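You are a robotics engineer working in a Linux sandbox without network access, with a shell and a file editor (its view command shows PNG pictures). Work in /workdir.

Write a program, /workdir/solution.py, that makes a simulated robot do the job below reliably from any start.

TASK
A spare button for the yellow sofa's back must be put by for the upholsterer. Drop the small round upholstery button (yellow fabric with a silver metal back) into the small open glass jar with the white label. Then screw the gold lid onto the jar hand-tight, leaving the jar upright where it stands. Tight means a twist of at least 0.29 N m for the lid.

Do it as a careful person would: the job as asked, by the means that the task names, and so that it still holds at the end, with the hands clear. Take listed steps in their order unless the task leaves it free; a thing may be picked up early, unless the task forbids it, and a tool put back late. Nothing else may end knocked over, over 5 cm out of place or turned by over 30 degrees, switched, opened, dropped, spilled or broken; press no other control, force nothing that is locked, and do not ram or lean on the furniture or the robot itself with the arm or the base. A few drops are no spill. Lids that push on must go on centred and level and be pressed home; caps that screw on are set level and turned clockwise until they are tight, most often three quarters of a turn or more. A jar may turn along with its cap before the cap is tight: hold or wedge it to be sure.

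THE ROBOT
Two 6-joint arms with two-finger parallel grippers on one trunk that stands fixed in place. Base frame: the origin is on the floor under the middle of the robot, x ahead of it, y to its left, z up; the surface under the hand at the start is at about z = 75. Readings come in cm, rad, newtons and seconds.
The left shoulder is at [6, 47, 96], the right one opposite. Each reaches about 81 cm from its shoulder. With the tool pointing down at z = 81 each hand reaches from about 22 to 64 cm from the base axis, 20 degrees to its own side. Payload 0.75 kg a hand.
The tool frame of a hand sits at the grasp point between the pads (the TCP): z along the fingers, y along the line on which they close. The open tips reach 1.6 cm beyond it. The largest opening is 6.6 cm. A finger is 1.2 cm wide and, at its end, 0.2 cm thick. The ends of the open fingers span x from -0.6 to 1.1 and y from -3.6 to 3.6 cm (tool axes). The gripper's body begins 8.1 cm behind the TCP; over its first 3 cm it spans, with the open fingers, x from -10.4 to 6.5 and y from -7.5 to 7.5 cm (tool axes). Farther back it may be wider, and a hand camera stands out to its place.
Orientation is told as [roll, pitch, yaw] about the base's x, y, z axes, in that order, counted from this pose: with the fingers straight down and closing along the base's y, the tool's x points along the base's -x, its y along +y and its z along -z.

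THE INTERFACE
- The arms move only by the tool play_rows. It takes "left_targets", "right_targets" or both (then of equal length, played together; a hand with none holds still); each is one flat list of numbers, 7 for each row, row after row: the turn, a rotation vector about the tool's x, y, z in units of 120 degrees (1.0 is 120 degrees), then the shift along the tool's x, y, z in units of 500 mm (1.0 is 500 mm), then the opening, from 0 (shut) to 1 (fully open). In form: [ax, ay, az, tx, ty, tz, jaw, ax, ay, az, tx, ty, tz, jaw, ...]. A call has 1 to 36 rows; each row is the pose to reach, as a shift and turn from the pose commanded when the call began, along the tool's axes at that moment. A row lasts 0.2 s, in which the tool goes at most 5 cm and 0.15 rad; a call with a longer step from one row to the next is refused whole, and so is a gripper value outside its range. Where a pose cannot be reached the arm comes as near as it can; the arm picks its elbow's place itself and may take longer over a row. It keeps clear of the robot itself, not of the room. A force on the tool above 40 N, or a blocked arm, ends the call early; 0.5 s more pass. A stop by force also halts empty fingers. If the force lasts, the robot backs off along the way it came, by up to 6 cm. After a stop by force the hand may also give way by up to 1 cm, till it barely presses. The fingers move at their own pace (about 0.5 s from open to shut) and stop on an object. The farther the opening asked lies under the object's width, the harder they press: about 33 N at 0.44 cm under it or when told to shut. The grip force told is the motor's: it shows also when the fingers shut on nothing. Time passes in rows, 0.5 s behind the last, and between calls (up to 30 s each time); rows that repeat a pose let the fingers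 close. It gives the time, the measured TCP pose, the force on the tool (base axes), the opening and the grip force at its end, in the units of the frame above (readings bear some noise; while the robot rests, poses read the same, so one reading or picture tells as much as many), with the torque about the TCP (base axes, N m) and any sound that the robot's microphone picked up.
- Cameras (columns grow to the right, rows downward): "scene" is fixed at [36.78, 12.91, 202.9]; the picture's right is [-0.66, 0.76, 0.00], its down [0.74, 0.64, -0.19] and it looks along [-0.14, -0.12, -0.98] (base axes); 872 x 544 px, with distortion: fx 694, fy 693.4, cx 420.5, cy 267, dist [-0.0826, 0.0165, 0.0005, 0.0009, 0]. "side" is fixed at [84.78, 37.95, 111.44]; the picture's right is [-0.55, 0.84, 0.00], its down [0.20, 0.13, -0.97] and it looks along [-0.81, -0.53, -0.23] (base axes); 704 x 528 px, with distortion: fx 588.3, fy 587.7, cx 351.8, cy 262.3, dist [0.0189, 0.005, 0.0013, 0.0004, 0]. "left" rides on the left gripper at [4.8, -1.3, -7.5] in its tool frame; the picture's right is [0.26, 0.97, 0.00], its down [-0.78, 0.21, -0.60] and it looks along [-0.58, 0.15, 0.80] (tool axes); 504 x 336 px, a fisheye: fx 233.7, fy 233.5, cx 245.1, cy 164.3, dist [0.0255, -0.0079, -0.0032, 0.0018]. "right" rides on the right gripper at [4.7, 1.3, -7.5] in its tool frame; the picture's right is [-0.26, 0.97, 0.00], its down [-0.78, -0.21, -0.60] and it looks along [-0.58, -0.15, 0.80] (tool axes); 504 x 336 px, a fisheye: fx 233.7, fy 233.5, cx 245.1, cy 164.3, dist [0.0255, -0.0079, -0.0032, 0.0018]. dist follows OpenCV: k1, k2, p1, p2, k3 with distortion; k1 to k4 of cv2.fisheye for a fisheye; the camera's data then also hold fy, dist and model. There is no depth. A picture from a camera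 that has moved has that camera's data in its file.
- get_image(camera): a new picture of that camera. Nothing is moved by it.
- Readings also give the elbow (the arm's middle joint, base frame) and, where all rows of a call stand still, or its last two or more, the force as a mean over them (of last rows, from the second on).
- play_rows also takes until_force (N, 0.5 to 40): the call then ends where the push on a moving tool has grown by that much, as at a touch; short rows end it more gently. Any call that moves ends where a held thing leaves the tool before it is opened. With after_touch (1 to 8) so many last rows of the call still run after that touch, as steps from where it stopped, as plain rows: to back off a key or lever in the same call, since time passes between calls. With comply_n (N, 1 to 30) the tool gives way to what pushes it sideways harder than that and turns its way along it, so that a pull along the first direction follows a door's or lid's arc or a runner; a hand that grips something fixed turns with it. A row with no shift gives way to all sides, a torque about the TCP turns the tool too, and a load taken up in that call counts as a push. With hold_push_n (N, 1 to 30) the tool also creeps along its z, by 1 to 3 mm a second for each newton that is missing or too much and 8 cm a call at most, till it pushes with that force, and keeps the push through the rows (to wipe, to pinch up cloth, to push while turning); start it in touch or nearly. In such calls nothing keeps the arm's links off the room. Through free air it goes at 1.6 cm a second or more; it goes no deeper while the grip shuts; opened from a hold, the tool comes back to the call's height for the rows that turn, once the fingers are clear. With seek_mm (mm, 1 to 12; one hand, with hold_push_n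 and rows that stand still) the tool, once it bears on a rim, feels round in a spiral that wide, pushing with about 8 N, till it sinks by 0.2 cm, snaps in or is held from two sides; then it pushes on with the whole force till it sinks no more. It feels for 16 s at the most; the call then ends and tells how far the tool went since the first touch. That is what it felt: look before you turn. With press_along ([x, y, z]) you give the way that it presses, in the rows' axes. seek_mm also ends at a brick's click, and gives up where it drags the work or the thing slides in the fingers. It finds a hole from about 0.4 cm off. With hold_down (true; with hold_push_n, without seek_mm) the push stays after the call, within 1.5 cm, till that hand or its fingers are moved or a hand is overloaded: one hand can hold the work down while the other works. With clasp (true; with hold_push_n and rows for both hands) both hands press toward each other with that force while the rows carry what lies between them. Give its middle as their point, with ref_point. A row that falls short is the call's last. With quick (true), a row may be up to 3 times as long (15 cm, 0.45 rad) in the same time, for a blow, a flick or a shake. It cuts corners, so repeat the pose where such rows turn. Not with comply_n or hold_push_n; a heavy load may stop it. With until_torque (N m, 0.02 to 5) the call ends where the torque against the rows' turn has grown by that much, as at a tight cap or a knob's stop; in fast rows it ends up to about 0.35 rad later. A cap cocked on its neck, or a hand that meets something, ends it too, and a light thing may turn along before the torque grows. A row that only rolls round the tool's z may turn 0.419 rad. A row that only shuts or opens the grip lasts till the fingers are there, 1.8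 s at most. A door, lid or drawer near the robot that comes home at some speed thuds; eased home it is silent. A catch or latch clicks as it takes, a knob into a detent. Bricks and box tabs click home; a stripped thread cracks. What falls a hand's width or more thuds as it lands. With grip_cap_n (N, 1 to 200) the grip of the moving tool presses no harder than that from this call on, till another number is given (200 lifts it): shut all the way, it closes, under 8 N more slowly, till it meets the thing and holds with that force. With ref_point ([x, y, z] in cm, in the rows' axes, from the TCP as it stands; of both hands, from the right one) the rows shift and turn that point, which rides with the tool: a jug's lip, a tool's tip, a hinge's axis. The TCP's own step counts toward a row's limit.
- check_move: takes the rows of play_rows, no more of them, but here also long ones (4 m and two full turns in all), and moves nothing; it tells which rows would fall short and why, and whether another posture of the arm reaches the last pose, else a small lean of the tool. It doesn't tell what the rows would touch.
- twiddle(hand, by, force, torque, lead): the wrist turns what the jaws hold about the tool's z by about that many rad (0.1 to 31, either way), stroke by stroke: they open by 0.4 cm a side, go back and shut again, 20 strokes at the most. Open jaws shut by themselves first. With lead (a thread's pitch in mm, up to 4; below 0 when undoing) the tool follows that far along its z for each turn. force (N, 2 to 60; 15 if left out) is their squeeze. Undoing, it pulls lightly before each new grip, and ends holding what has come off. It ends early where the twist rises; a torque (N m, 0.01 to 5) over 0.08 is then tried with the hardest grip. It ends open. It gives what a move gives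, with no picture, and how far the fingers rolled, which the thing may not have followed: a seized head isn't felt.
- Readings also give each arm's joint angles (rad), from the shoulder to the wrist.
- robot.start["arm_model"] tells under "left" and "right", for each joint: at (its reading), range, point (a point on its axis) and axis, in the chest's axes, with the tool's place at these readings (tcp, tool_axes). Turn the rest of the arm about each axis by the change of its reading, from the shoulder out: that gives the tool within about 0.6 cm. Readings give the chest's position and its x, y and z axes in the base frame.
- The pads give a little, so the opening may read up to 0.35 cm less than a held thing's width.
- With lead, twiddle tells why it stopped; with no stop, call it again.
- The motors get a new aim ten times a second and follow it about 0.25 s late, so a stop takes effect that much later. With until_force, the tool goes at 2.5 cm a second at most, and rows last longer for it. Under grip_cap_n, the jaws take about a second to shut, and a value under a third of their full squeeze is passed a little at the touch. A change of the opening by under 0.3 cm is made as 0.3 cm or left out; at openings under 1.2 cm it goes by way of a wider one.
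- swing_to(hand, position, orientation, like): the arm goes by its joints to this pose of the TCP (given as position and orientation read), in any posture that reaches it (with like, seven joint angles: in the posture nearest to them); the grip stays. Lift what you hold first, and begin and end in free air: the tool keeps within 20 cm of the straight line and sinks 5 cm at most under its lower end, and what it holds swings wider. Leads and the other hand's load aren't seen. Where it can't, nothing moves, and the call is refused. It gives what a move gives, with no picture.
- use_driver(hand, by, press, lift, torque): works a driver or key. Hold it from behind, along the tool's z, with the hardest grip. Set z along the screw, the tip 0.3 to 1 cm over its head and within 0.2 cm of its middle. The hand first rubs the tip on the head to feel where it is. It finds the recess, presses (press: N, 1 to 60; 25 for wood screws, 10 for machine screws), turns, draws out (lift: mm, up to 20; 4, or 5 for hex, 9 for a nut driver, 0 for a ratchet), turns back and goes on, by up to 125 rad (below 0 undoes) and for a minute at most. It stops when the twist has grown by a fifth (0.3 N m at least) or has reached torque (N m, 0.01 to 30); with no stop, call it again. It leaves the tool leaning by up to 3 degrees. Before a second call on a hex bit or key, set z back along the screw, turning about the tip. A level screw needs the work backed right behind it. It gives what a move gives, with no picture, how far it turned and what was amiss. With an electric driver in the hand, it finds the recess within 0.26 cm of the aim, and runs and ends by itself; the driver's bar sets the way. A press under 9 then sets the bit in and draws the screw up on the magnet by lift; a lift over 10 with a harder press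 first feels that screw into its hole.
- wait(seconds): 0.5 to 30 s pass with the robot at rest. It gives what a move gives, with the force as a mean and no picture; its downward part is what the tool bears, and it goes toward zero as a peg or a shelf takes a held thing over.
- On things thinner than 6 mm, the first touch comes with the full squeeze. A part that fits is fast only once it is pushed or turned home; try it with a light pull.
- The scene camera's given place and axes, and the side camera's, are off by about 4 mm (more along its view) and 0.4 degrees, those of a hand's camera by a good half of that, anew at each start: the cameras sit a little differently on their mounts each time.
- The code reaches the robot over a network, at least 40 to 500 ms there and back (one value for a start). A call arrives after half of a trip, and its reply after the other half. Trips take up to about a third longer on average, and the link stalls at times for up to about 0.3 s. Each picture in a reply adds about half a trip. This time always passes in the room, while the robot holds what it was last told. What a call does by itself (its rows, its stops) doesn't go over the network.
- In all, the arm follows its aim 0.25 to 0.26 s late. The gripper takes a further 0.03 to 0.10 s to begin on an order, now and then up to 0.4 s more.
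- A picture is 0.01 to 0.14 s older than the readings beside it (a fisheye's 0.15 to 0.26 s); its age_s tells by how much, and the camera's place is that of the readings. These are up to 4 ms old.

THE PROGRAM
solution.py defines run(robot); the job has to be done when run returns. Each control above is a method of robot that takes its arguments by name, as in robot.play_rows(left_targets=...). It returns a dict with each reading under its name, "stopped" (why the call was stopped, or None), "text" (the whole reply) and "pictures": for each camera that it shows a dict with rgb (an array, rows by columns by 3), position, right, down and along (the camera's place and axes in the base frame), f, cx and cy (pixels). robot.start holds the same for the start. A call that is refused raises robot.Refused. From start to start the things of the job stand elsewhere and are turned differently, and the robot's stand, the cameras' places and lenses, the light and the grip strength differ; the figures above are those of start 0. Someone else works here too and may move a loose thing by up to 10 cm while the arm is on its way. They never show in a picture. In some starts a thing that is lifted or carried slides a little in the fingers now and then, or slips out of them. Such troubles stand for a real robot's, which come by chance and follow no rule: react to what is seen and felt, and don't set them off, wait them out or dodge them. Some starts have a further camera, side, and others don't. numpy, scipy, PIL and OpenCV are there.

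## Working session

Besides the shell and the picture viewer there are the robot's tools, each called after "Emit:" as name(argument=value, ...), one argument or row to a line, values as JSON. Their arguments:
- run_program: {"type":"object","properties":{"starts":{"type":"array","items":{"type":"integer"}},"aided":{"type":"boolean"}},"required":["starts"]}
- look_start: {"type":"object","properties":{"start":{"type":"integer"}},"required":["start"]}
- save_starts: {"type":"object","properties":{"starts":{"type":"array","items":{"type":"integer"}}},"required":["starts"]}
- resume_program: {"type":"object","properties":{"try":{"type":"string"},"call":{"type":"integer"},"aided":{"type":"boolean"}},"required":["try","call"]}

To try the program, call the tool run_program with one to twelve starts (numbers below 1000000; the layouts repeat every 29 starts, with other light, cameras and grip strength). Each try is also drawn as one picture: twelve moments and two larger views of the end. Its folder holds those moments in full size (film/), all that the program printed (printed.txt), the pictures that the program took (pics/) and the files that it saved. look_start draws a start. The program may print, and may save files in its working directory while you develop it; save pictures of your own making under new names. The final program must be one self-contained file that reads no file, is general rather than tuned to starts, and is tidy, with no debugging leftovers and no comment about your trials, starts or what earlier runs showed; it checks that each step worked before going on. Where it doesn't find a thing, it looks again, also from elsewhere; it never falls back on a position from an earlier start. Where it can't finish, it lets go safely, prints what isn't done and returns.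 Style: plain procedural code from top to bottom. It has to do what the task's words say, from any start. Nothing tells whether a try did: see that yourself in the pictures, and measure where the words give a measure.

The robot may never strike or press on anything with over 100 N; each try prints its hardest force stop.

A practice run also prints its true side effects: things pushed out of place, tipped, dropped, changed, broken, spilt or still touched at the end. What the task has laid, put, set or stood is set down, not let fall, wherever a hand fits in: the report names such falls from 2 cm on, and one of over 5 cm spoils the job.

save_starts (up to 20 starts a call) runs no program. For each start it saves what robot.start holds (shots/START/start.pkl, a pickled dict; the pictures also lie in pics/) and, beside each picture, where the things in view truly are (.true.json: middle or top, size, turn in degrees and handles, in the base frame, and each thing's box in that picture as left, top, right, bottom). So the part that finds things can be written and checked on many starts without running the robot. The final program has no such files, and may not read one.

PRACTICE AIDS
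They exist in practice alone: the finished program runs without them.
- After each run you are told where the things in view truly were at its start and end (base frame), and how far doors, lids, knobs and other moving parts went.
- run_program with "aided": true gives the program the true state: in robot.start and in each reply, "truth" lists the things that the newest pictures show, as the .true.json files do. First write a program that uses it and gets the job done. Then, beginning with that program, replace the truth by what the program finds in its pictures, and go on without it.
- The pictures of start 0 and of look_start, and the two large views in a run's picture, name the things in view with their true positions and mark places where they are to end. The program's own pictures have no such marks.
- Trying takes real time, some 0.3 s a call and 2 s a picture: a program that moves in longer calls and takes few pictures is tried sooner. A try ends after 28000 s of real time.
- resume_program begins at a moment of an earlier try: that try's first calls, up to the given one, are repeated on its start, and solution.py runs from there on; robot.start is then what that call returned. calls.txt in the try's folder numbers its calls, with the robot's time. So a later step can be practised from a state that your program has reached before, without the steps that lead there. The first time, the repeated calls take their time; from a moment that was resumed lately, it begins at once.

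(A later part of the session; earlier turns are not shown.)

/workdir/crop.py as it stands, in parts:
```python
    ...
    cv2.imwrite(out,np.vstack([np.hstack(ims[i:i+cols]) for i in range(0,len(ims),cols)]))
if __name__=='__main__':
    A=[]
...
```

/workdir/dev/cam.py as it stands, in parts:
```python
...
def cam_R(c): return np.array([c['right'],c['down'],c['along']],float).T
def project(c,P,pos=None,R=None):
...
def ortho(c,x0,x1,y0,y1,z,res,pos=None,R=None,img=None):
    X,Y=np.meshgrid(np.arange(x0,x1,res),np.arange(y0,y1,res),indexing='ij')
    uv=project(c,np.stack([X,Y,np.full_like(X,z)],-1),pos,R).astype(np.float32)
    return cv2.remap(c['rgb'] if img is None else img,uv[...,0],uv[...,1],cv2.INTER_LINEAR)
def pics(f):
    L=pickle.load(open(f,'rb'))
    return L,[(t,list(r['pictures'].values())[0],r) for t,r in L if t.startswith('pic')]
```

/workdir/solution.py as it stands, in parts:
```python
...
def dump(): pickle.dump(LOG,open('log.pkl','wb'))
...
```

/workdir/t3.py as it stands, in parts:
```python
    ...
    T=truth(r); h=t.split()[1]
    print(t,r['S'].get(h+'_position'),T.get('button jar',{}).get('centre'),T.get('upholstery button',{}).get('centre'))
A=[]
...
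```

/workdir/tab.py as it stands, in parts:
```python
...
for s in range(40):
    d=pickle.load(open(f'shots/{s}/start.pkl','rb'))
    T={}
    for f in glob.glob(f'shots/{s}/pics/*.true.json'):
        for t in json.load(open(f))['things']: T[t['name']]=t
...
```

View /workdir/v/a.png

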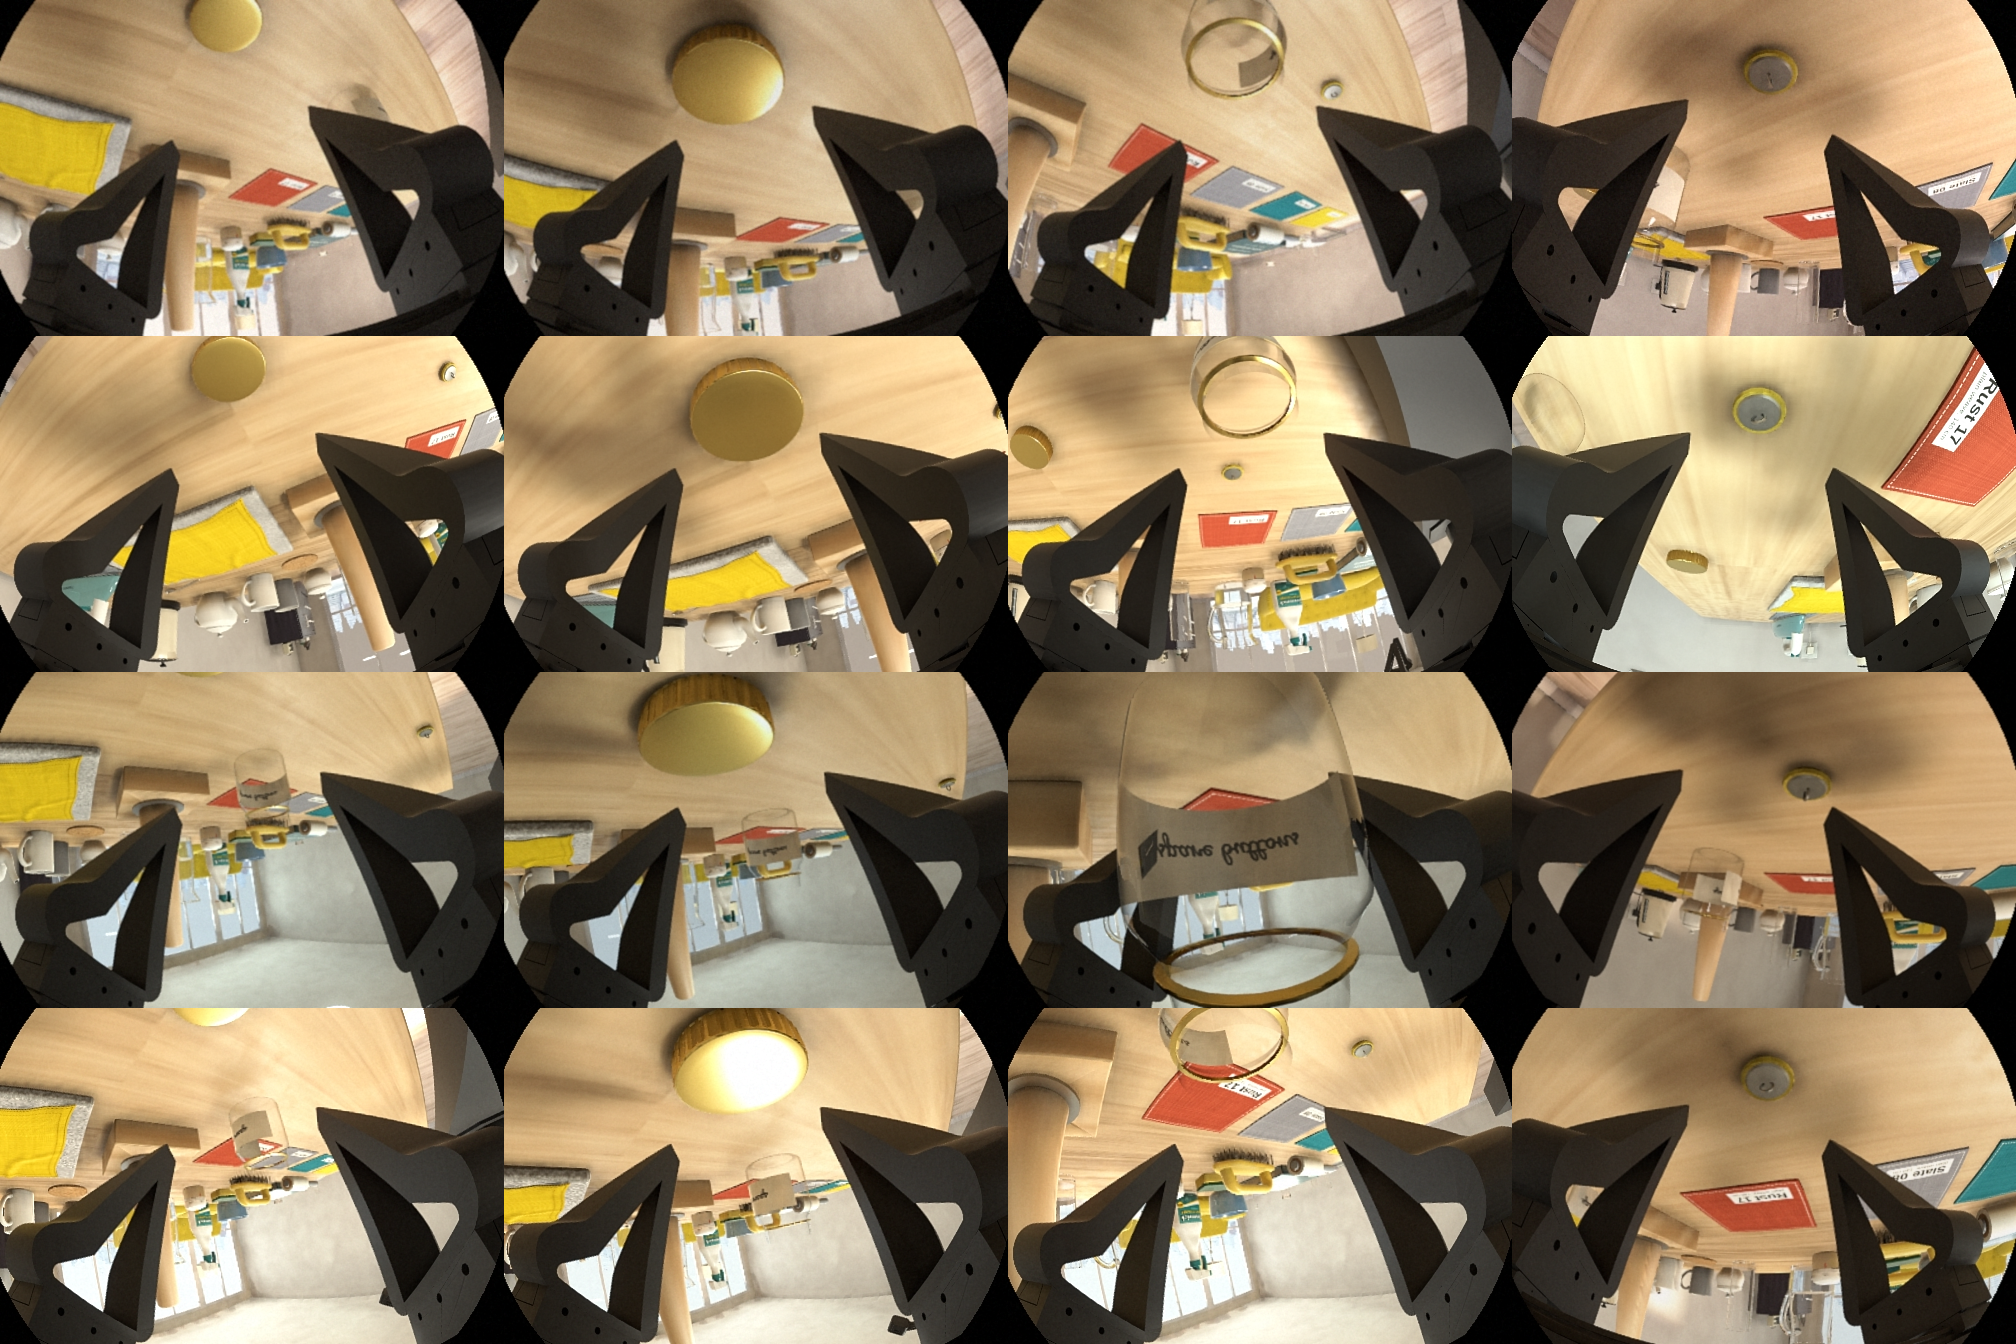

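```bash
cd /workdir; cat > dev/reg.py <<'E'
from cam import *
from scipy import ndimage
RES=0.2; X0,Y0=0.,-60.; NX,NY=400,600
TABLE=75.
def grain(c,pos,R,hand):
    X,Y=np.meshgrid(X0+RES*np.arange(NX),Y0+RES*np.arange(NY),indexing='ij')
    P=np.stack([X,Y,np.full_like(X,TABLE)],-1)
    uv=project(c,P,pos,R).astype(np.float32)
    rgb=c['rgb'].astype(np.float32)
    lum=np.log(rgb.mean(2)+8)
    g=cv2.remap(cv2.GaussianBlur(lum,(0,0),0.8 if hand else 0.4),uv[...,0],uv[...,1],cv2.INTER_LINEAR)
    ok=g>np.log(70)
    if hand:
        d=np.linalg.norm(P-pos,axis=2)
        ok&=d*d/(pos[2]-TABLE)/c['f']<0.45
    s=cv2.GaussianBlur(g,(0,0),1.2)
    edge=cv2.morphologyEx(s,cv2.MORPH_GRADIENT,np.ones((5,5),np.uint8))>0.17
    ok=cv2.erode((ok&~edge).astype(np.uint8),np.ones((3,3),np.uint8)).astype(np.float32)
    def blur(sg): return cv2.GaussianBlur(g*ok,(0,0),sg)/(cv2.GaussianBlur(ok,(0,0),sg)+1e-6)
    b=(blur(1.0)-blur(4))*ok
    e=np.sqrt(cv2.GaussianBlur(b*b,(0,0),8)/(cv2.GaussianBlur(ok,(0,0),8)+1e-6))
    return (np.clip(b/(e+0.002),-2,2)*ok).astype(np.float32),ok
def register(c,MAP,pos=None,R=None,sig=(.7,.05),dbg=False):
    pos=np.array(c['position']) if pos is None else pos; R=cam_R(c) if R is None else R
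    m,mok=MAP; rng=np.random.default_rng(0)
    prior=np.r_[[sig[0]]*3,[sig[1]]*3]; tot=np.zeros(6)
    for it,(W,sc) in enumerate(((25,1.),(10,.3),(6,.1))):
        g,ok=grain(c,pos,R,True); T=12
        surf=[];Js=[];C=[]
        for i in range(T+W,NX-T-W,T):
            for j in range(T+W,NY-T-W,T):
                if ok[i-T:i+T,j-T:j+T].mean()<.6 or mok[i-T:i+T,j-T:j+T].mean()<.4: continue
                s=cv2.matchTemplate(m[i-T-W:i+T+W,j-T-W:j+T+W],g[i-T:i+T,j-T:j+T],cv2.TM_CCORR)/(4*T*T)
                r=np.array([X0+RES*(i-.5),Y0+RES*(j-.5),TABLE])-pos
                A=np.array([[1,0,-r[0]/r[2]],[0,1,-r[1]/r[2]]])
                Js.append(A@np.hstack([np.eye(3),np.cross(np.eye(3),r).T])/RES); surf.append(s); C.append((i,j))
        if len(surf)<8: return pos,R,0,len(surf),np.zeros(3)
        surf=np.array(surf);Js=np.array(Js); n=len(surf)
        def score(D):
            d=np.einsum('tij,nj->int',Js,D)+W
            v=ndimage.map_coordinates(surf,[np.broadcast_to(np.arange(n),d[0].shape),d[0],d[1]],order=1)
            return v.sum(1)-0.15*(((D+tot)/prior)**2).sum(1)
        D=rng.normal(size=(12000 if it==0 else 1500,6))*prior*sc; D[0]=0; v=score(D)
        for k in range(25):
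            top=np.argsort(-v)[:60]; D,v=D[top],v[top]
            a,b,cc=rng.integers(60,size=(3,500))
            N=D[a]+(D[b]-D[cc])*rng.uniform(.05,.7,(500,1))
            D=np.vstack([D,N]); v=np.r_[v,score(N)]
        d=D[v.argmax()]; tot+=d
        pos=pos+d[:3]; R=Rot.from_rotvec(d[3:]).as_matrix()@R
    return pos,R,v.max()/n,n,D.std(0)
E
cat > t4.py <<'E'
import sys,time; sys.path.insert(0,'dev')
from reg import *; from base import truth,ori
np.set_printoptions(suppress=True,linewidth=200,precision=1)
for s in sys.argv[1:]:
    L,P=pics(f'runs/{s}/log.pkl')
    c=P[0][1]; MAP=grain(c,c['position'],cam_R(c),False)
    for t,c,r in P[1:]:
        h=t.split()[1]; t0=time.time()
        pos,R,sc,n,sd=register(c,MAP)
        E=R@cam_R(c).T; tcp=np.array(r['S'][h+'_position'])
        print(s[-2:],t[4:14],tcp,'dtcp',pos+E@(tcp-c['position'])-tcp,'rot',np.degrees(Rot.from_matrix(E).as_rotvec()),'%.2f %d %.1fs'%(sc,n,time.time()-t0))
E
python3 t4.py 005_start0 005_start1 005_start6 005_start16| sed 's/  */ /g'
```

```text
t0 right lid [ 32.8 -19.6 96.4] dtcp [-0.6 -1.7 1.1] rot [1.4 2.3 1. ] 0.31 275 1.8s
t0 right lid [ 35.3 -17. 88.9] dtcp [-1.5 -1. 0.3] rot [ 0.3 -0.8 1.1] 0.34 188 1.1s
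t0 right lid [ 35.3 -16.6 82.9] dtcp [-1.3 -1. 0.4] rot [1.1 0.1 1.3] 0.37 118 0.8s
t0 right lid [ 35.3 -16.6 80.4] dtcp [-1.5 -0.8 0.4] rot [ 0.3 -0.7 0.8] 0.40 78 0.6s
t0 right butt [34.4 -1.1 98.3] dtcp [-1.3 -0.9 0.4] rot [ 0.6 -0.5 1. ] 0.30 285 1.8s
t0 right butt [35.9 1.3 92.4] dtcp [-1.3 -0.8 0.7] rot [0.3 0. 0.8] 0.30 221 1.4s
t0 right butt [36.3 2. 89. ] dtcp [-1.3 -0.6 0.6] rot [ 0.1 -0.1 0.6] 0.32 179 1.1s
t0 left uphol [32.1 17.9 96.3] dtcp [-0.6 -0.7 0.5] rot [-0.5 0.2 -3.2] 0.35 208 1.3s
t0 left uphol [34.4 15.1 88.7] dtcp [-0.7 -0.8 0.3] rot [-0.2 -0.3 -2.9] 0.35 167 1.1s
t0 left uphol [34.5 15. 82.7] dtcp [-0.7 -0.5 0.3] rot [-0.2 -0.7 -2.8] 0.39 95 0.8s
t0 left uphol [34.6 14.8 80.2] dtcp [-0.6 -0.6 0.3] rot [-0.1 -0.4 -2.6] 0.37 75 0.6s
t0 left butto [34.4 4.5 98.3] dtcp [-0.9 -0.7 0.1] rot [-0.3 -0.6 -3.4] 0.36 229 1.4s
t0 left butto [36. 2.1 92.3] dtcp [-0.9 -0.9 0.2] rot [-0.2 -0.4 -3.1] 0.35 196 1.5s
t0 left butto [36.3 1.6 88.9] dtcp [-0.8 -0.5 0. ] rot [-0.7 -0.9 -3.4] 0.35 161 1.6s
t1 right lid [ 32.9 -14.7 96.2] dtcp [-0.1 -0.2 0.5] rot [ 0.8 -0.8 3. ] 0.26 263 2.5s
t1 right lid [ 34.9 -12. 88.5] dtcp [-0.2 -0.8 0.7] rot [ 1.8 -0.3 4. ] 0.29 170 1.7s
t1 right lid [ 35.2 -11.5 82.8] dtcp [-0.8 -0.1 0.3] rot [ 0.4 -2.7 4.1] 0.32 112 1.0s
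t1 right lid [ 35.2 -11.5 80.3] dtcp [-0.8 -0.2 0.2] rot [ 0.7 -3. 4.7] 0.33 81 0.5s
t1 right butt [27.2 0.7 98.4] dtcp [-0.6 -0. 1.2] rot [ 0.6 -1.4 3.3] 0.30 279 1.6s
t1 right butt [28.2 3.2 92.3] dtcp [-0.9 -0.2 0.3] rot [ 0.9 -2.7 3.7] 0.30 244 1.3s
t1 right butt [28.4 3.9 89. ] dtcp [-1. 0.5 0.4] rot [ 0.1 -2.8 3. ] 0.32 204 1.2s
t1 left uphol [45.5 17.5 96.5] dtcp [ 0.5 -0.5 0.1] rot [-1. 0.4 0.8] 0.39 120 0.7s
t1 left uphol [48. 15.4 88.2] dtcp [ 0.3 -0.4 0. ] rot [-1.1 0.6 1. ] 0.37 87 0.5s
t1 left uphol [48.1 15.2 82.7] dtcp [ 0.2 -0.5 0.2] rot [-0.5 1. 1.5] 0.22 62 0.5s
t1 left uphol [48.1 14.9 80.2] dtcp [-0. 0.2 0.4] rot [-0.4 0.9 2.1] 0.16 44 0.4s
t1 left butto [27.1 6.7 97.2] dtcp [ 0.1 -0.6 0.1] rot [-1.2 -0. 1. ] 0.36 209 1.3s
t1 left butto [28.3 4.3 92.3] dtcp [ 0.1 -0.5 0. ] rot [-1.3 -0.1 1. ] 0.37 173 1.2s
t1 left butto [28.5 4. 88.7] dtcp [ 0.1 -0.4 -0.2] rot [-1.5 -0.6 0.9] 0.36 139 0.9s
t6 right lid [ 44.9 -14.1 96. ] dtcp [-0.1 0.3 0.6] rot [ 2. 4. -2.2] 0.39 269 1.6s
t6 right lid [ 47.1 -12.2 88.2] dtcp [-0.3 0. 0.2] rot [ 2.5 2.9 -2.8] 0.46 179 1.3s
t6 right lid [ 47.4 -11.9 82.8] dtcp [-0.3 0.1 0.3] rot [ 2.1 2.7 -3.3] 0.38 109 0.9s
t6 right lid [ 47.4 -11.8 80.3] dtcp [-0.2 0. 0.1] rot [ 2.1 2.2 -3.7] 0.38 72 0.7s
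t6 right butt [24.6 -2.3 97.3] dtcp [-0.5 0. 0.1] rot [ 0.8 3.5 -2.5] 0.35 271 2.5s
t6 right butt [25.6 0.1 92.4] dtcp [-0.6 0.2 -0. ] rot [ 0.6 3.1 -3.2] 0.33 209 1.8s
t6 right butt [25.8 0.7 89. ] dtcp [-0.4 0.1 0. ] rot [ 0.8 3. -3.5] 0.31 170 1.4s
t6 left uphol [33.7 13.1 96.5] dtcp [-0.5 0.7 -0.3] rot [ 3.1 -0.1 -3.2] 0.40 267 2.0s
t6 left uphol [35.8 10.8 88.6] dtcp [-0.4 0.6 -0.2] rot [ 2.9 -0. -3.1] 0.45 166 1.1s
t6 left uphol [36.2 10.4 82.8] dtcp [-0.5 0.7 -0.3] rot [ 2.8 -0.2 -3.3] 0.38 101 0.7s
t6 left uphol [36.2 10.3 80.3] dtcp [-0.5 0.7 -0.3] rot [ 2.6 -0.3 -3.5] 0.39 77 0.5s
t6 left butto [24.5 3.6 98.3] dtcp [-0.5 1.3 -0.6] rot [ 2.1 -1.7 -3.2] 0.27 253 1.4s
t6 left butto [25.7 0.8 92.3] dtcp [ 0.1 0.6 -0.1] rot [ 3.2 -0.5 -3.2] 0.27 225 1.6s
t6 left butto [25.9 0.3 88.7] dtcp [-0.1 0.9 -0.2] rot [ 2.8 -0.7 -3.1] 0.26 176 1.6s
16 right lid [ 28.2 -10. 96.3] dtcp [-0.4 -1.3 -0.2] rot [ 1.6 4.9 -3.6] 0.36 184 1.5s
16 right lid [29.7 -7.3 88.4] dtcp [-0.9 -0.8 -0.3] rot [ 0.4 2.6 -4. ] 0.37 141 0.8s
16 right lid [30.1 -6.8 82.8] dtcp [-0.6 -0.8 -0.7] rot [ 0.9 1.1 -3.1] 0.34 95 0.6s
16 right lid [30.1 -6.8 80.1] dtcp [-0.5 -0.7 -0.5] rot [ 1. 1.8 -3.3] 0.35 64 0.4s
16 right butt [39.4 5.8 98.4] dtcp [-1.1 -0.8 -0.5] rot [ 0.9 2.9 -2.8] 0.32 224 1.4s
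16 right butt [41. 8.3 92.3] dtcp [-1.1 -1. -0.5] rot [ 0.9 2.9 -3. ] 0.34 200 1.4s
16 right butt [41.3 8.8 88.8] dtcp [-1.1 -1. -0.5] rot [ 1.1 2.7 -3.1] 0.34 147 1.3s
16 left uphol [35.2 27.8 96.7] dtcp [-1.1 -0.8 0.1] rot [ 1.2 -1.2 -3.7] 0.41 256 1.8s
16 left uphol [37.9 25.9 88.6] dtcp [-1.2 -1. 0.2] rot [ 1.4 -1.2 -3.8] 0.39 172 1.3s
16 left uphol [38. 25.8 82.6] dtcp [-1.2 -0.8 0.3] rot [ 1.1 -1.3 -4.2] 0.35 97 0.7s
16 left uphol [38.1 25.7 80.1] dtcp [-1.1 -0.8 0.3] rot [ 0.7 -1. -4.3] 0.34 61 0.4s
16 left butto [39.3 11.1 98. ] dtcp [-1.1 -0.7 0.1] rot [ 1.1 -1.2 -3.7] 0.39 264 1.7s
16 left butto [41.3 8.9 92. ] dtcp [-1.1 -0.7 0.3] rot [ 1.3 -0.9 -3.6] 0.38 200 1.3s
16 left butto [41.6 8.6 88.7] dtcp [-1.2 -0.8 0.4] rot [ 1.3 -1.1 -3.6] 0.37 156 1.1s
```

```bash
cd /workdir; cat > t5.py <<'E'
import sys,json,glob; sys.path.insert(0,'dev')
from cam import *
def load(s):
    d=pickle.load(open(f'shots/{s}/start.pkl','rb')); T={}
    for f in glob.glob(f'shots/{s}/pics/*.true.json'):
        for t in json.load(open(f))['things']: T[t['name']]=t
    return d,T
if __name__=='__main__':
  rows=[]
  for n,z,w in(('upholstery button',75.9,2.5),('lid',76.5,5),('button jar',82.8,5)):
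    A=[]
    for s in range(40):
        d,T=load(s); c=d['pictures']['scene']; x,y,_=T[n]['centre']
        o=ortho(c,x-w,x+w,y-w,y+w,z,w/45)[:90,:90]
        f=o.astype(np.float32)+8; Y=np.log((f[...,0]+f[...,1])/2/f[...,2])
        A.append(np.vstack([o[...,::-1],np.repeat(np.clip(110+(Y-np.median(Y))*250,0,255).astype(np.uint8)[...,None],3,2)]))
    rows+=[np.hstack(A[:20]),np.hstack(A[20:])]
  cv2.imwrite('v/a.png',np.vstack(rows))
E
python3 t5.py
```

```text
(no output)
```

View /workdir/v/a.png

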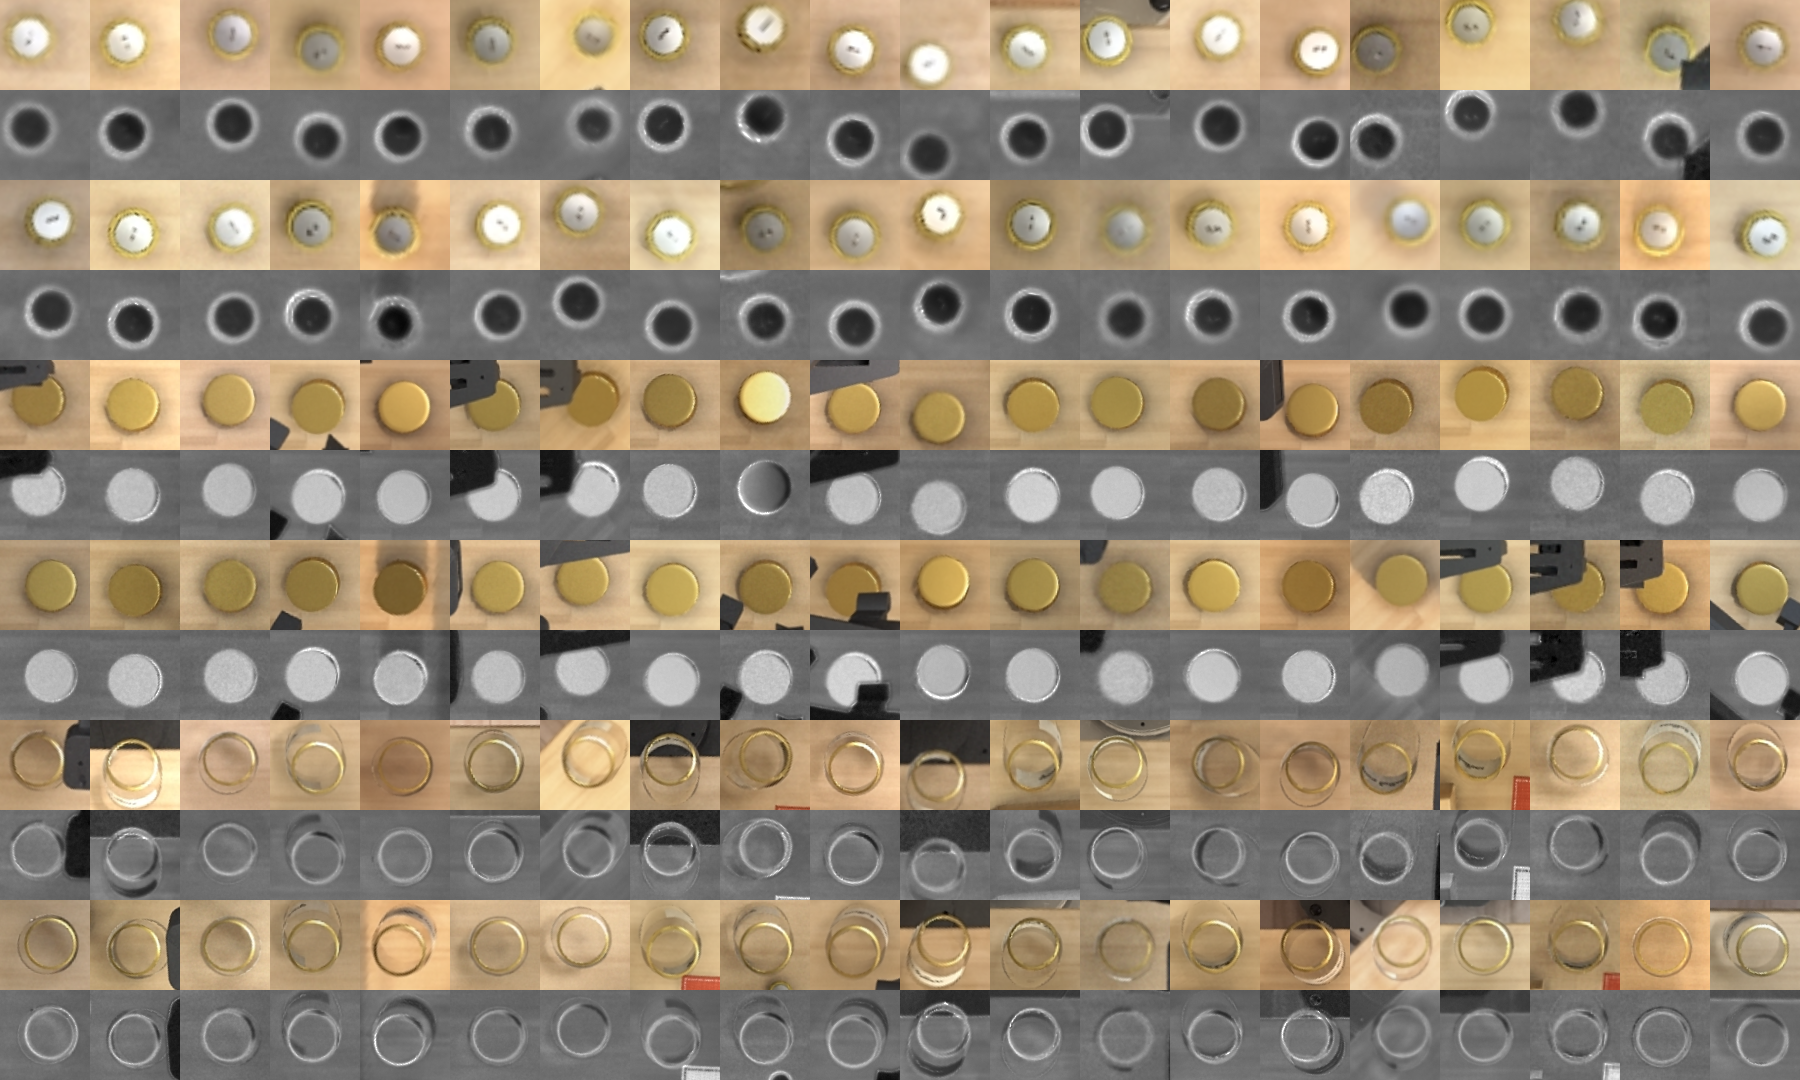

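```bash
cd /workdir; cat > t3.py <<'E'
import sys; sys.path.insert(0,'dev')
from cam import *; from base import truth
rows=[]
for i,box in((4,(0,150,130,310)),(7,(0,150,140,320)),(11,(30,130,195,315))):
    A=[]
    for s in (0,1,4,6,16):
        L,P=pics(f'runs/005_start{s}/log.pkl')
        o=cv2.resize(P[i][1]['rgb'][box[0]:box[1],box[2]:box[3]],(330,275),interpolation=cv2.INTER_CUBIC)[:240]
        f=o.astype(np.float32)+8; Y=np.log((f[...,0]+f[...,1])/2/f[...,2])
        A.append(np.vstack([o[...,::-1],np.repeat(np.clip(80+(Y-np.median(Y))*200,0,255).astype(np.uint8)[...,None],3,2)]))
    rows.append(np.hstack(A))
cv2.imwrite('v/a.png',np.vstack(rows))
E
python3 t3.py
```

```text
(no output)
```

View /workdir/v/a.png

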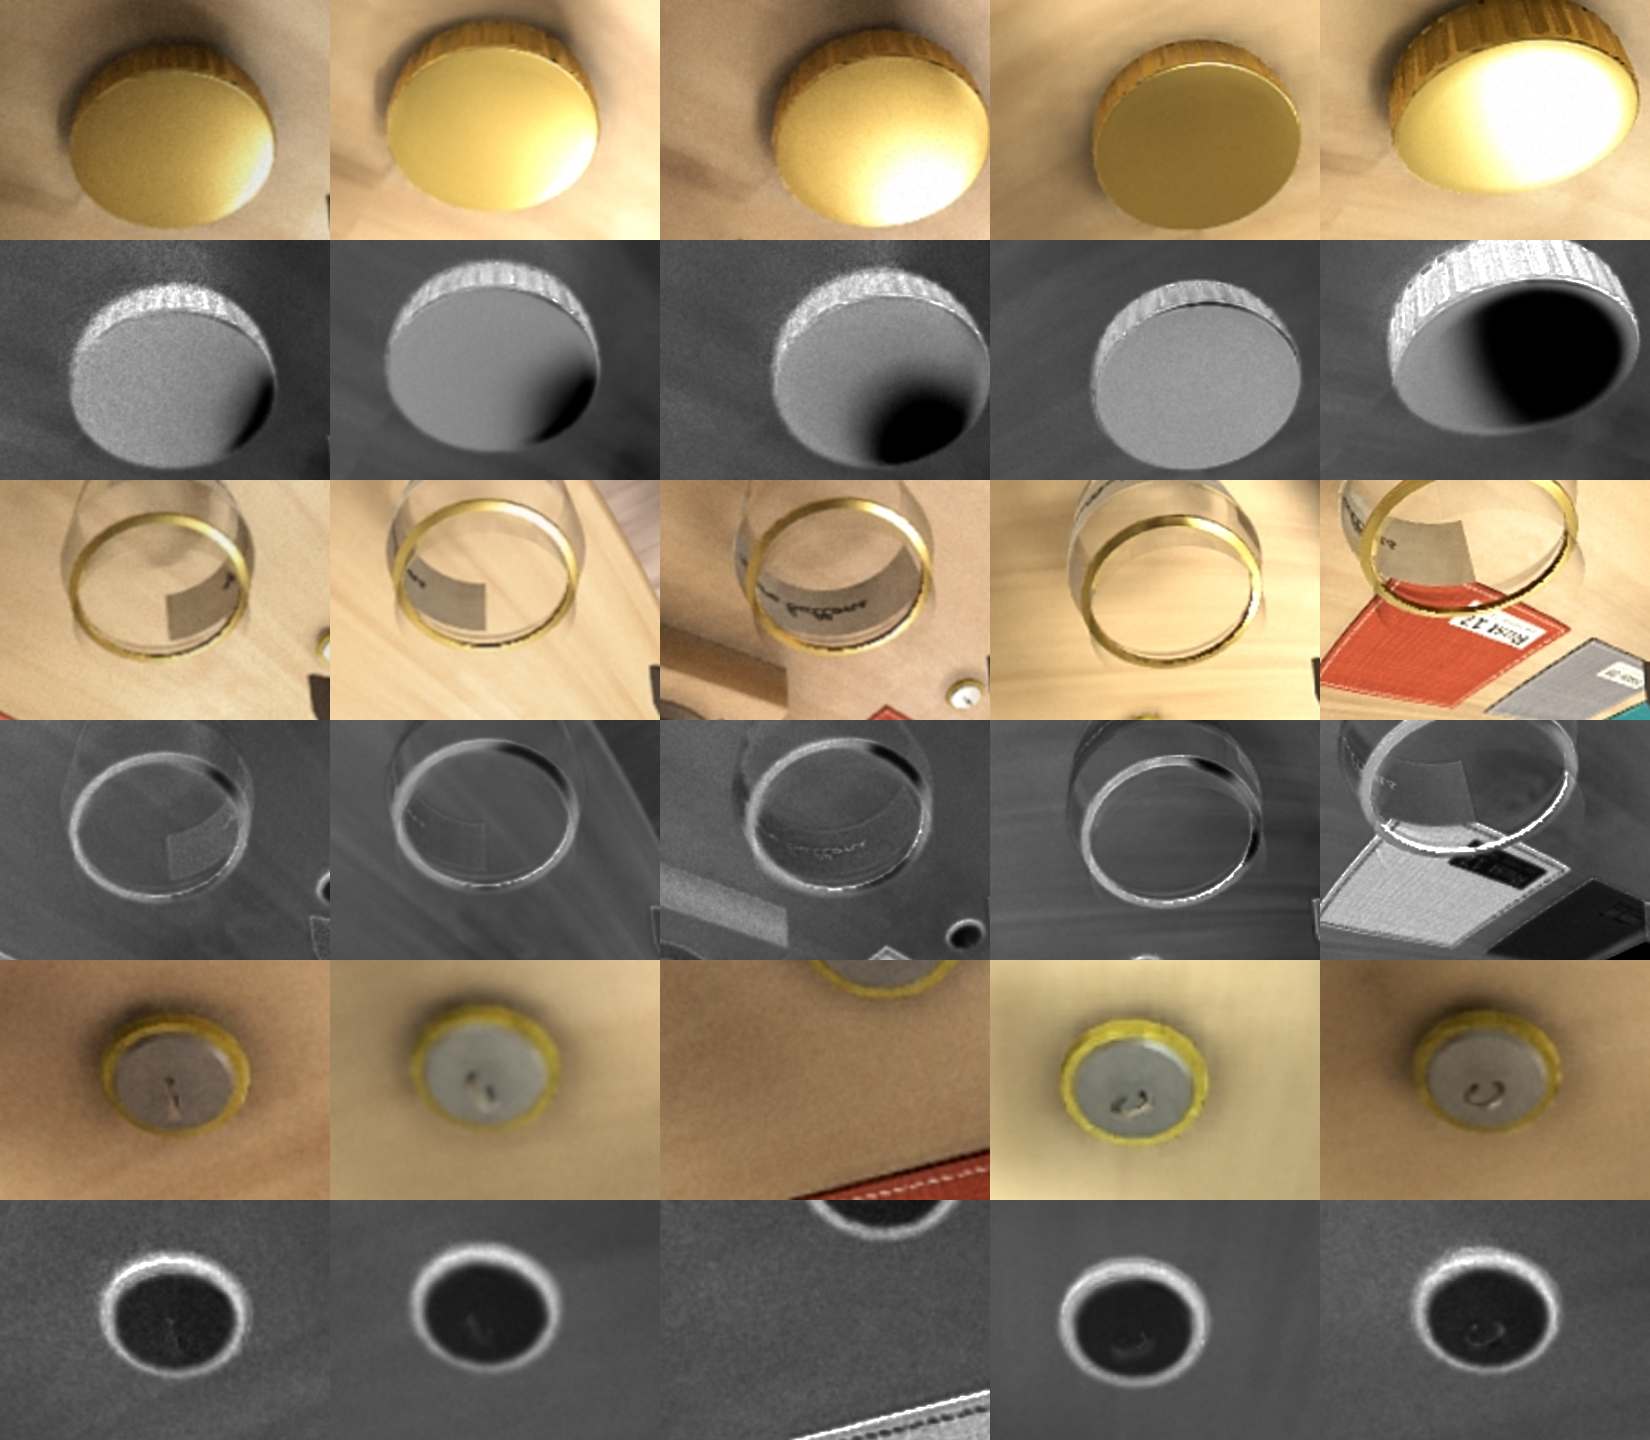

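```bash
cd /workdir; python3 - <<'E'
import pickle
L=pickle.load(open('runs/005_start8/log.pkl','rb'))
for t,r in L:
    ex=[l for l in r['text'].split('\n') if not l.startswith(('left_','right_','chest','t:','taken')) and 'joints allow' not in l]
    if ex or r['stopped']: print(t,r['stopped'],ex,r.get('right_position'))
E
mkdir -p src; cat > src/10_head.py <<'E'
"""Drop the upholstery button into the glass jar and screw the gold lid on.

Lengths are in cm, angles in rad, forces in N. Places are in the base frame.
"""
import cv2
import numpy as np
from scipy import ndimage
from scipy.spatial.transform import Rotation

HANDS = ("left", "right")
UP = np.array([0.0, 0.0, 1.0])
DEG = np.pi / 180
TOOL_DOWN = np.diag([-1.0, 1.0, -1.0])
JOINTS = [0, 1, 3, 4, 5, 6]
OPENING = 6.6
TIP = 1.6
SHOULDER_PLAY = 1.9 * DEG

TABLE = 75.0

arms = {}
readings = {}


class Trouble(Exception):
    """A step could not be done."""


E
cat > src/20_geom.py <<'E'
# ---------------------------------------------------------------- geometry

def unit(v):
    return v / (np.linalg.norm(v, axis=-1, keepdims=True) + 1e-12)


def turn(rotvec):
    return Rotation.from_rotvec(rotvec).as_matrix()


def turn_of(matrix):
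    return Rotation.from_matrix(matrix).as_rotvec()


def heading(azimuth):
    return np.array([np.cos(azimuth), np.sin(azimuth), 0.0])


def leaning(azimuth, lean):
    """Tool axes with level jaws and the fingers leaning out toward the azimuth."""
    return turn(UP * azimuth) @ turn([0.0, -lean, 0.0]) @ TOOL_DOWN


def maximise(score, middle, spread, first=1500, rounds=20):
    """Population search for the best row of parameters; gives it and its score."""
    rng = np.random.default_rng(0)
    rows = middle + rng.normal(size=(first, len(middle))) * spread
    rows[0] = middle
    values = score(rows)
    for _ in range(rounds):
        best = np.argsort(-values)[:40]
        rows, values = rows[best], values[best]
        a, b, c = rng.integers(40, size=(3, 50 * len(middle)))
        new = rows[a] + (rows[b] - rows[c]) * rng.uniform(0.05, 0.8, (len(a), 1))
        rows, values = np.vstack([rows, new]), np.r_[values, score(new)]
    return rows[values.argmax()], values.max()


# -------------------------------------------------------------------- arms

def set_up_arms(start):
    readings.clear()
    readings.update(start)
    chest, origin = np.array(start["chest axes"]).T, np.array(start["chest position"])
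    for hand in HANDS:
        model = start["arm_model"][hand]
        arms[hand] = {
            "at": np.array(model["at"])[JOINTS],
            "range": np.array(model["range"])[JOINTS],
            "points": np.array(model["point"])[JOINTS] @ chest.T + origin,
            "axes": unit(np.array(model["axis"])[JOINTS] @ chest.T),
            "tcp": chest @ model["tcp"] + origin,
            "tool": turn(turn_of(chest @ np.array(model["tool_axes"]).T)),
            "aim": read_pose(hand),     # the pose that the motors were last told
            "play": SHOULDER_PLAY / 2,  # where the shoulder's aim lies in its dead band
            "jaw": 1.0,
            "twist": np.eye(3),         # true tool axes, seen from the read ones
            "shift": np.zeros(3),       # from the arm's places to the scene camera's
            "fits": [],
        }


def forward(hand, angles):
    """TCP, tool axes and Jacobian at these joint angles."""
    arm = arms[hand]
    turns = turn(arm["axes"] * (angles - arm["at"])[:, None])
    rot, shift, axes, points = np.eye(3), np.zeros(3), [], []
    for axis, point, joint in zip(arm["axes"], arm["points"], turns):
        axes.append(rot @ axis)
        points.append(rot @ point + shift)
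        shift = shift + rot @ (point - joint @ point)
        rot = rot @ joint
    tcp = rot @ arm["tcp"] + shift
    return tcp, rot @ arm["tool"], np.vstack([np.cross(axes, tcp - points).T, np.transpose(axes)])


def inverse(hand, place, axes, angles=None):
    """Joint angles for a pose as the motors would read it."""
    if angles is None:
        angles = np.array(readings[hand + "_joint angles"])[JOINTS]
    weight = np.array([1, 1, 1, 20, 20, 20])
    for _ in range(60):
        tcp, tool, jacobian = forward(hand, angles)
        miss = weight * np.r_[place - tcp, turn_of(axes @ tool.T)]
        if np.abs(miss).max() < 1e-3:
            break
        jacobian = jacobian * weight[:, None]
        step = np.linalg.solve(jacobian.T @ jacobian + 0.05 * np.eye(6), jacobian.T @ miss)
        angles = angles + step * min(1.0, 0.4 / np.abs(step).max())
    return angles


def read_pose(hand):
    axes = Rotation.from_euler("xyz", readings[hand + "_orientation"]).as_matrix() @ TOOL_DOWN
    return np.array(readings[hand + "_position"], float), axes


def pose(hand):
    """The TCP and the tool's true axes."""
    place, axes = read_pose(hand)
    return place, axes @ arms[hand]["twist"]


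def shoulder(hand):
    return arms[hand]["points"][1]


def bearing(hand, place):
    away = place - shoulder(hand)
    return np.arctan2(away[1], away[0])


def send(robot, hand, aims, **options):
    """Play motor aims as rows and keep track of the last aim and of the shoulder's play."""
    arm = arms[hand]
    place, axes = arm["aim"]
    lag = inverse(hand, place, axes) - inverse(hand, *read_pose(hand))
    rows = []
    for to_place, to_axes in aims:
        rows += [*(turn_of(axes.T @ to_axes) / (120 * DEG)), *(axes.T @ (to_place - place) / 50), arm["jaw"]]
    reply = robot.play_rows(**{hand + "_targets": [float(v) for v in rows]}, **options)
    readings.update(reply)
    arm["aim"] = aims[-1]
    angles = inverse(hand, *read_pose(hand))
    if reply["stopped"] or np.linalg.norm(aims[-1][0] - read_pose(hand)[0]) > 4.5:
        arm["aim"] = forward(hand, angles + lag)[:2]
    else:
        gained = (inverse(hand, *arm["aim"]) - angles - lag)[1]
        arm["play"] = np.clip(arm["play"] + gained, 0, SHOULDER_PLAY)
    return reply


def follow(robot, hand, poses, **options):
    """Lead the tool through true poses, taking up the shoulder's play where it turns back."""
    arm = arms[hand]
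    angles = inverse(hand, *read_pose(hand))
    lag = inverse(hand, *arm["aim"]) - angles
    lag[1] -= arm["play"]
    play, aims = arm["play"], []
    for place, axes in poses:
        wanted = inverse(hand, place, axes @ arm["twist"].T, angles)
        play = np.clip(play + 12 * (wanted[1] - angles[1]), 0, SHOULDER_PLAY)
        angles = wanted
        aims.append(forward(hand, angles + lag + [0, play, 0, 0, 0, 0])[:2])
    for first in range(0, len(aims), 36):
        reply = send(robot, hand, aims[first:first + 36], **options)
        if reply["stopped"]:
            break
    return reply


def line(start, end, step=2.5, turn_step=0.1):
    """Poses along the straight way from one pose to another."""
    way, swing = end[0] - start[0], turn_of(end[1] @ start[1].T)
    count = int(max(np.linalg.norm(way) / step, np.linalg.norm(swing) / turn_step)) + 1
    return [(start[0] + way * k / count, turn(swing * k / count) @ start[1]) for k in range(1, count + 1)]


def move(robot, hand, place, axes, within=None, step=2.5, tries=6):
    """Go straight to a pose; with `within`, correct until the TCP is that near."""
    place = np.array(place, float)
    for _ in range(tries if within else 1):
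        follow(robot, hand, line(pose(hand), (place, axes), step))
        at, tool = pose(hand)
        miss = max(np.linalg.norm(at - place), 10 * np.linalg.norm(turn_of(tool @ axes.T)))
        if within and miss < within:
            break
    return miss


E
cat > src/30_cam.py <<'E'
# ----------------------------------------------------------------- cameras

def project(view, points):
    """Pixel columns and rows of points of the base frame."""
    x, y, z = np.moveaxis((points - view["place"]) @ view["axes"], -1, 0)
    k = view["dist"]
    if view["model"] == "fisheye":
        r = np.hypot(x, y) + 1e-9
        a = np.arctan2(r, z)
        scale = a * (1 + a**2 * (k[0] + a**2 * (k[1] + a**2 * (k[2] + a**2 * k[3])))) / r
        u, v = x * scale, y * scale
    else:
        x, y = x / np.maximum(z, 1e-3), y / np.maximum(z, 1e-3)
        r2 = np.minimum(x * x + y * y, 2.0)
        scale = 1 + r2 * (k[0] + r2 * (k[1] + r2 * k[4]))
        u = x * scale + 2 * k[2] * x * y + k[3] * (r2 + 2 * x * x)
        v = y * scale + 2 * k[3] * x * y + k[2] * (r2 + 2 * y * y)
    return (view["cx"] + view["f"] * u).astype(np.float32), (view["cy"] + view["fy"] * v).astype(np.float32)


def sample(view, image, points, outside=np.nan):
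    """The image's values at a table of points."""
    return cv2.remap(image, *project(view, points), cv2.INTER_LINEAR, borderValue=(outside,) * 4)


def make_view(name, picture):
    view = dict(picture, name=name, place=np.array(picture["position"], float))
    view["axes"] = np.array([picture["right"], picture["down"], picture["along"]], float).T
    view.setdefault("fy", view["f"])
    view.setdefault("dist", np.zeros(5))
    view.setdefault("model", "radial")
    rgb = picture["rgb"].astype(np.float32)
    view["light"] = np.log(rgb.mean(axis=2) + 8)
    view["yellow"] = np.log((rgb[..., :2].mean(axis=2) + 8) / (rgb[..., 2] + 8))
    if name in HANDS:
        view["read"] = (*read_pose(name), view["place"], view["axes"])
        view = placed(view, arms[name]["twist"])
    return view


def placed(view, twist, shift=0.0):
    """A hand's view with the tool's twist about the TCP, and a shift, taken into account."""
    tcp, tool, place, axes = view["read"]
    rot = tool @ twist @ tool.T
    return dict(view, place=tcp + rot @ (place - tcp) + shift, axes=rot @ axes)


def look(robot, name):
    return make_view(name, robot.get_image(camera=name)["pictures"][name])


# ------------------------------------ the hands' true axes, from the table's grain

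CELL = 0.2
GRID = np.stack(np.broadcast_arrays(*np.ix_(np.arange(0, 80, CELL), np.arange(-60, 60, CELL)), TABLE), axis=-1)


def grain(view):
    """The table's grain as seen from straight above, and where it shows."""
    light = sample(view, cv2.GaussianBlur(view["light"], (0, 0), 0.6), GRID, 0.0)
    shows = light > np.log(70)
    if view["name"] in HANDS:
        shows &= ((GRID - view["place"])**2).sum(axis=2) < 0.45 * view["f"] * (view["place"][2] - TABLE)
    smooth = cv2.GaussianBlur(light, (0, 0), 1.2)
    shows &= cv2.morphologyEx(smooth, cv2.MORPH_GRADIENT, np.ones((5, 5))) < 0.17
    shows = cv2.erode(shows.astype(np.float32), np.ones((3, 3)))

    def blur(image, sigma):
        return cv2.GaussianBlur(image * shows, (0, 0), sigma) / (cv2.GaussianBlur(shows, (0, 0), sigma) + 1e-6)

    fine = blur(light, 1) - blur(light, 4)
    return np.clip(fine / (np.sqrt(blur(fine**2, 8)) + 0.002), -2, 2) * shows, shows


def match_grain(view, table_map):
    """Shift and twist of a hand that lay its picture of the table on the map, and how well."""
    pattern, known = table_map
    tcp, tool = view["read"][:2]
    spread = np.array([0.8, 0.8, 0.4, 0.045, 0.045, 0.045])
    found, half = np.zeros(6), 12
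    for reach, share, first in ((25, 1.0, 12000), (10, 0.3, 2000), (6, 0.1, 500)):
        now = placed(view, turn(found[3:]), found[:3])
        seen, shows = grain(now)
        surfaces, slopes = [], []
        for i in range(half + reach, GRID.shape[0] - half - reach, 16):
            for j in range(half + reach, GRID.shape[1] - half - reach, 16):
                tile = np.s_[i - half:i + half, j - half:j + half]
                if shows[tile].mean() < 0.6 or known[tile].mean() < 0.4:
                    continue
                around = pattern[i - half - reach:i + half + reach, j - half - reach:j + half + reach]
                surfaces.append(cv2.matchTemplate(around, seen[tile], cv2.TM_CCORR) / (2 * half)**2)
                ray = GRID[i, j] - now["place"]
                flatten = np.c_[np.eye(2), -ray[:2] / ray[2]] / CELL
                slopes.append(flatten @ np.c_[np.eye(3), np.cross(tool.T, GRID[i, j] - tcp - found[:3]).T])
        if len(surfaces) < 20:
            return found, 0.0
        surfaces, slopes = np.array(surfaces), np.array(slopes)

        def score(rows):
            i, j = np.einsum("tij,nj->int", slopes, rows - found) + reach
            tiles = np.broadcast_to(np.arange(len(surfaces)), i.shape)
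            match = ndimage.map_coordinates(surfaces, [tiles, i, j], order=1).sum(axis=1)
            return (match - 0.1 * ((rows / spread)**2).sum(axis=1)) / len(surfaces)

        found, quality = maximise(score, found, spread * share, first, 25)
    return found, quality


E
cat > dev/wrap.py <<'E'

# ======== dev wrapper ========
import pickle as _pk, io as _io, contextlib as _cl, traceback as _tb
_LOG=[]; _TRUTH={}
class _Rob:
    def __init__(s,r): s.r=r; s.start=r.start; s.Refused=r.Refused; s.n=0; s.keep('start',{},r.start)
    def keep(s,name,kw,rep):
        for t in rep.get('truth',[]): _TRUTH[t['name']]=t
        import copy
        _LOG.append((name,kw,dict(rep),{k:v for k,v in readings.items() if k not in('pictures','truth','text')},{h:{k:copy.deepcopy(v) for k,v in a.items() if k in('twist','shift','aim','play')} for h,a in arms.items()}))
    def __getattr__(s,name):
        def f(**kw):
            rep=getattr(s.r,name)(**kw); s.n+=1; s.keep(name,kw,rep)
            tr=' '.join(f"{k[:1] if k!='button jar' else 'j'}{_TRUTH[k]['centre']}y{_TRUTH[k].get('yaw')}t{_TRUTH[k].get('tilt')}" for k in('upholstery button','button jar','lid') if k in _TRUTH).replace(', ',' ')
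            if name=='get_image': print(f'  #{s.n} pic',kw['camera'])
            else:
                h='left' if 'left_targets' in kw else 'right'
                ex=[l for l in rep['text'].split('\n') if not l.startswith(('left_','right_','chest','t:')) and 'joints allow' not in l]
                if h+'_position' in rep: print(f"  #{s.n} t{rep['t']:.0f} {h[0]}{len(kw.get(h+'_targets',[]))//7} p{rep[h+'_position']} F{rep[h+'_force']} T{rep[h+'_torque']} w{rep[h+'_grip_width']} g{rep[h+'_gripper_force']:.0f}".replace(', ',' '),tr if tr!=getattr(_Rob,'last','') else '',*ex); _Rob.last=tr
            return rep
        return f
_run=run
def run(robot):
    np.set_printoptions(suppress=True,linewidth=200,precision=2)
    buf=_io.StringIO()
    try:
        with _cl.redirect_stdout(buf): _run(_Rob(robot))
    except Exception: buf.write('!'+_tb.format_exc().replace('\n','\n!'))
    open('out.txt','w').write(buf.getvalue()); _pk.dump(_LOG,open('log.pkl','wb'))
    print('\n'.join(l for l in buf.getvalue().split('\n') if l[:1] in('!','N','D'))[-700:])
E
cat > dev/e4.py <<'E'
def run(robot):
    set_up_arms(robot.start)
    park={'left':[30,42,103],'right':[30,-42,103]}
    V=[make_view(h,robot.start['pictures'][h]) for h in HANDS]
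    for h in park: move(robot,h,park[h],leaning(0,0))
    M=grain(look(robot,'scene'))
    for v in V:
        f,q=match_grain(v,M); print('start',v['name'],f[:3],f[3:]/DEG,round(q,2))
    h='right'
    for P in([36,-18,92],[38,-4,92]):
        P=np.array(P,float); az=bearing(h,P)
        for da,th in((0,5),(0,20),(0,40),(45,20),(-45,20)):
            m=move(robot,h,P,leaning(az+da*DEG,th*DEG),within=0.15)
            f,q=match_grain(look(robot,h),M); print('fit',P,da,th,'miss %.2f'%m,f[:3],f[3:]/DEG,round(q,2))
E
cat src/[123]*.py dev/e4.py dev/wrap.py > solution.py
```

```text
go right None ["right hand out of reach, approached as far as the arm can: row 3 (row 3: the arm can't take that pose from this posture; short by 2.6 cm and 0.0 rad)"] [38.93, -13.13, 87.19]
```

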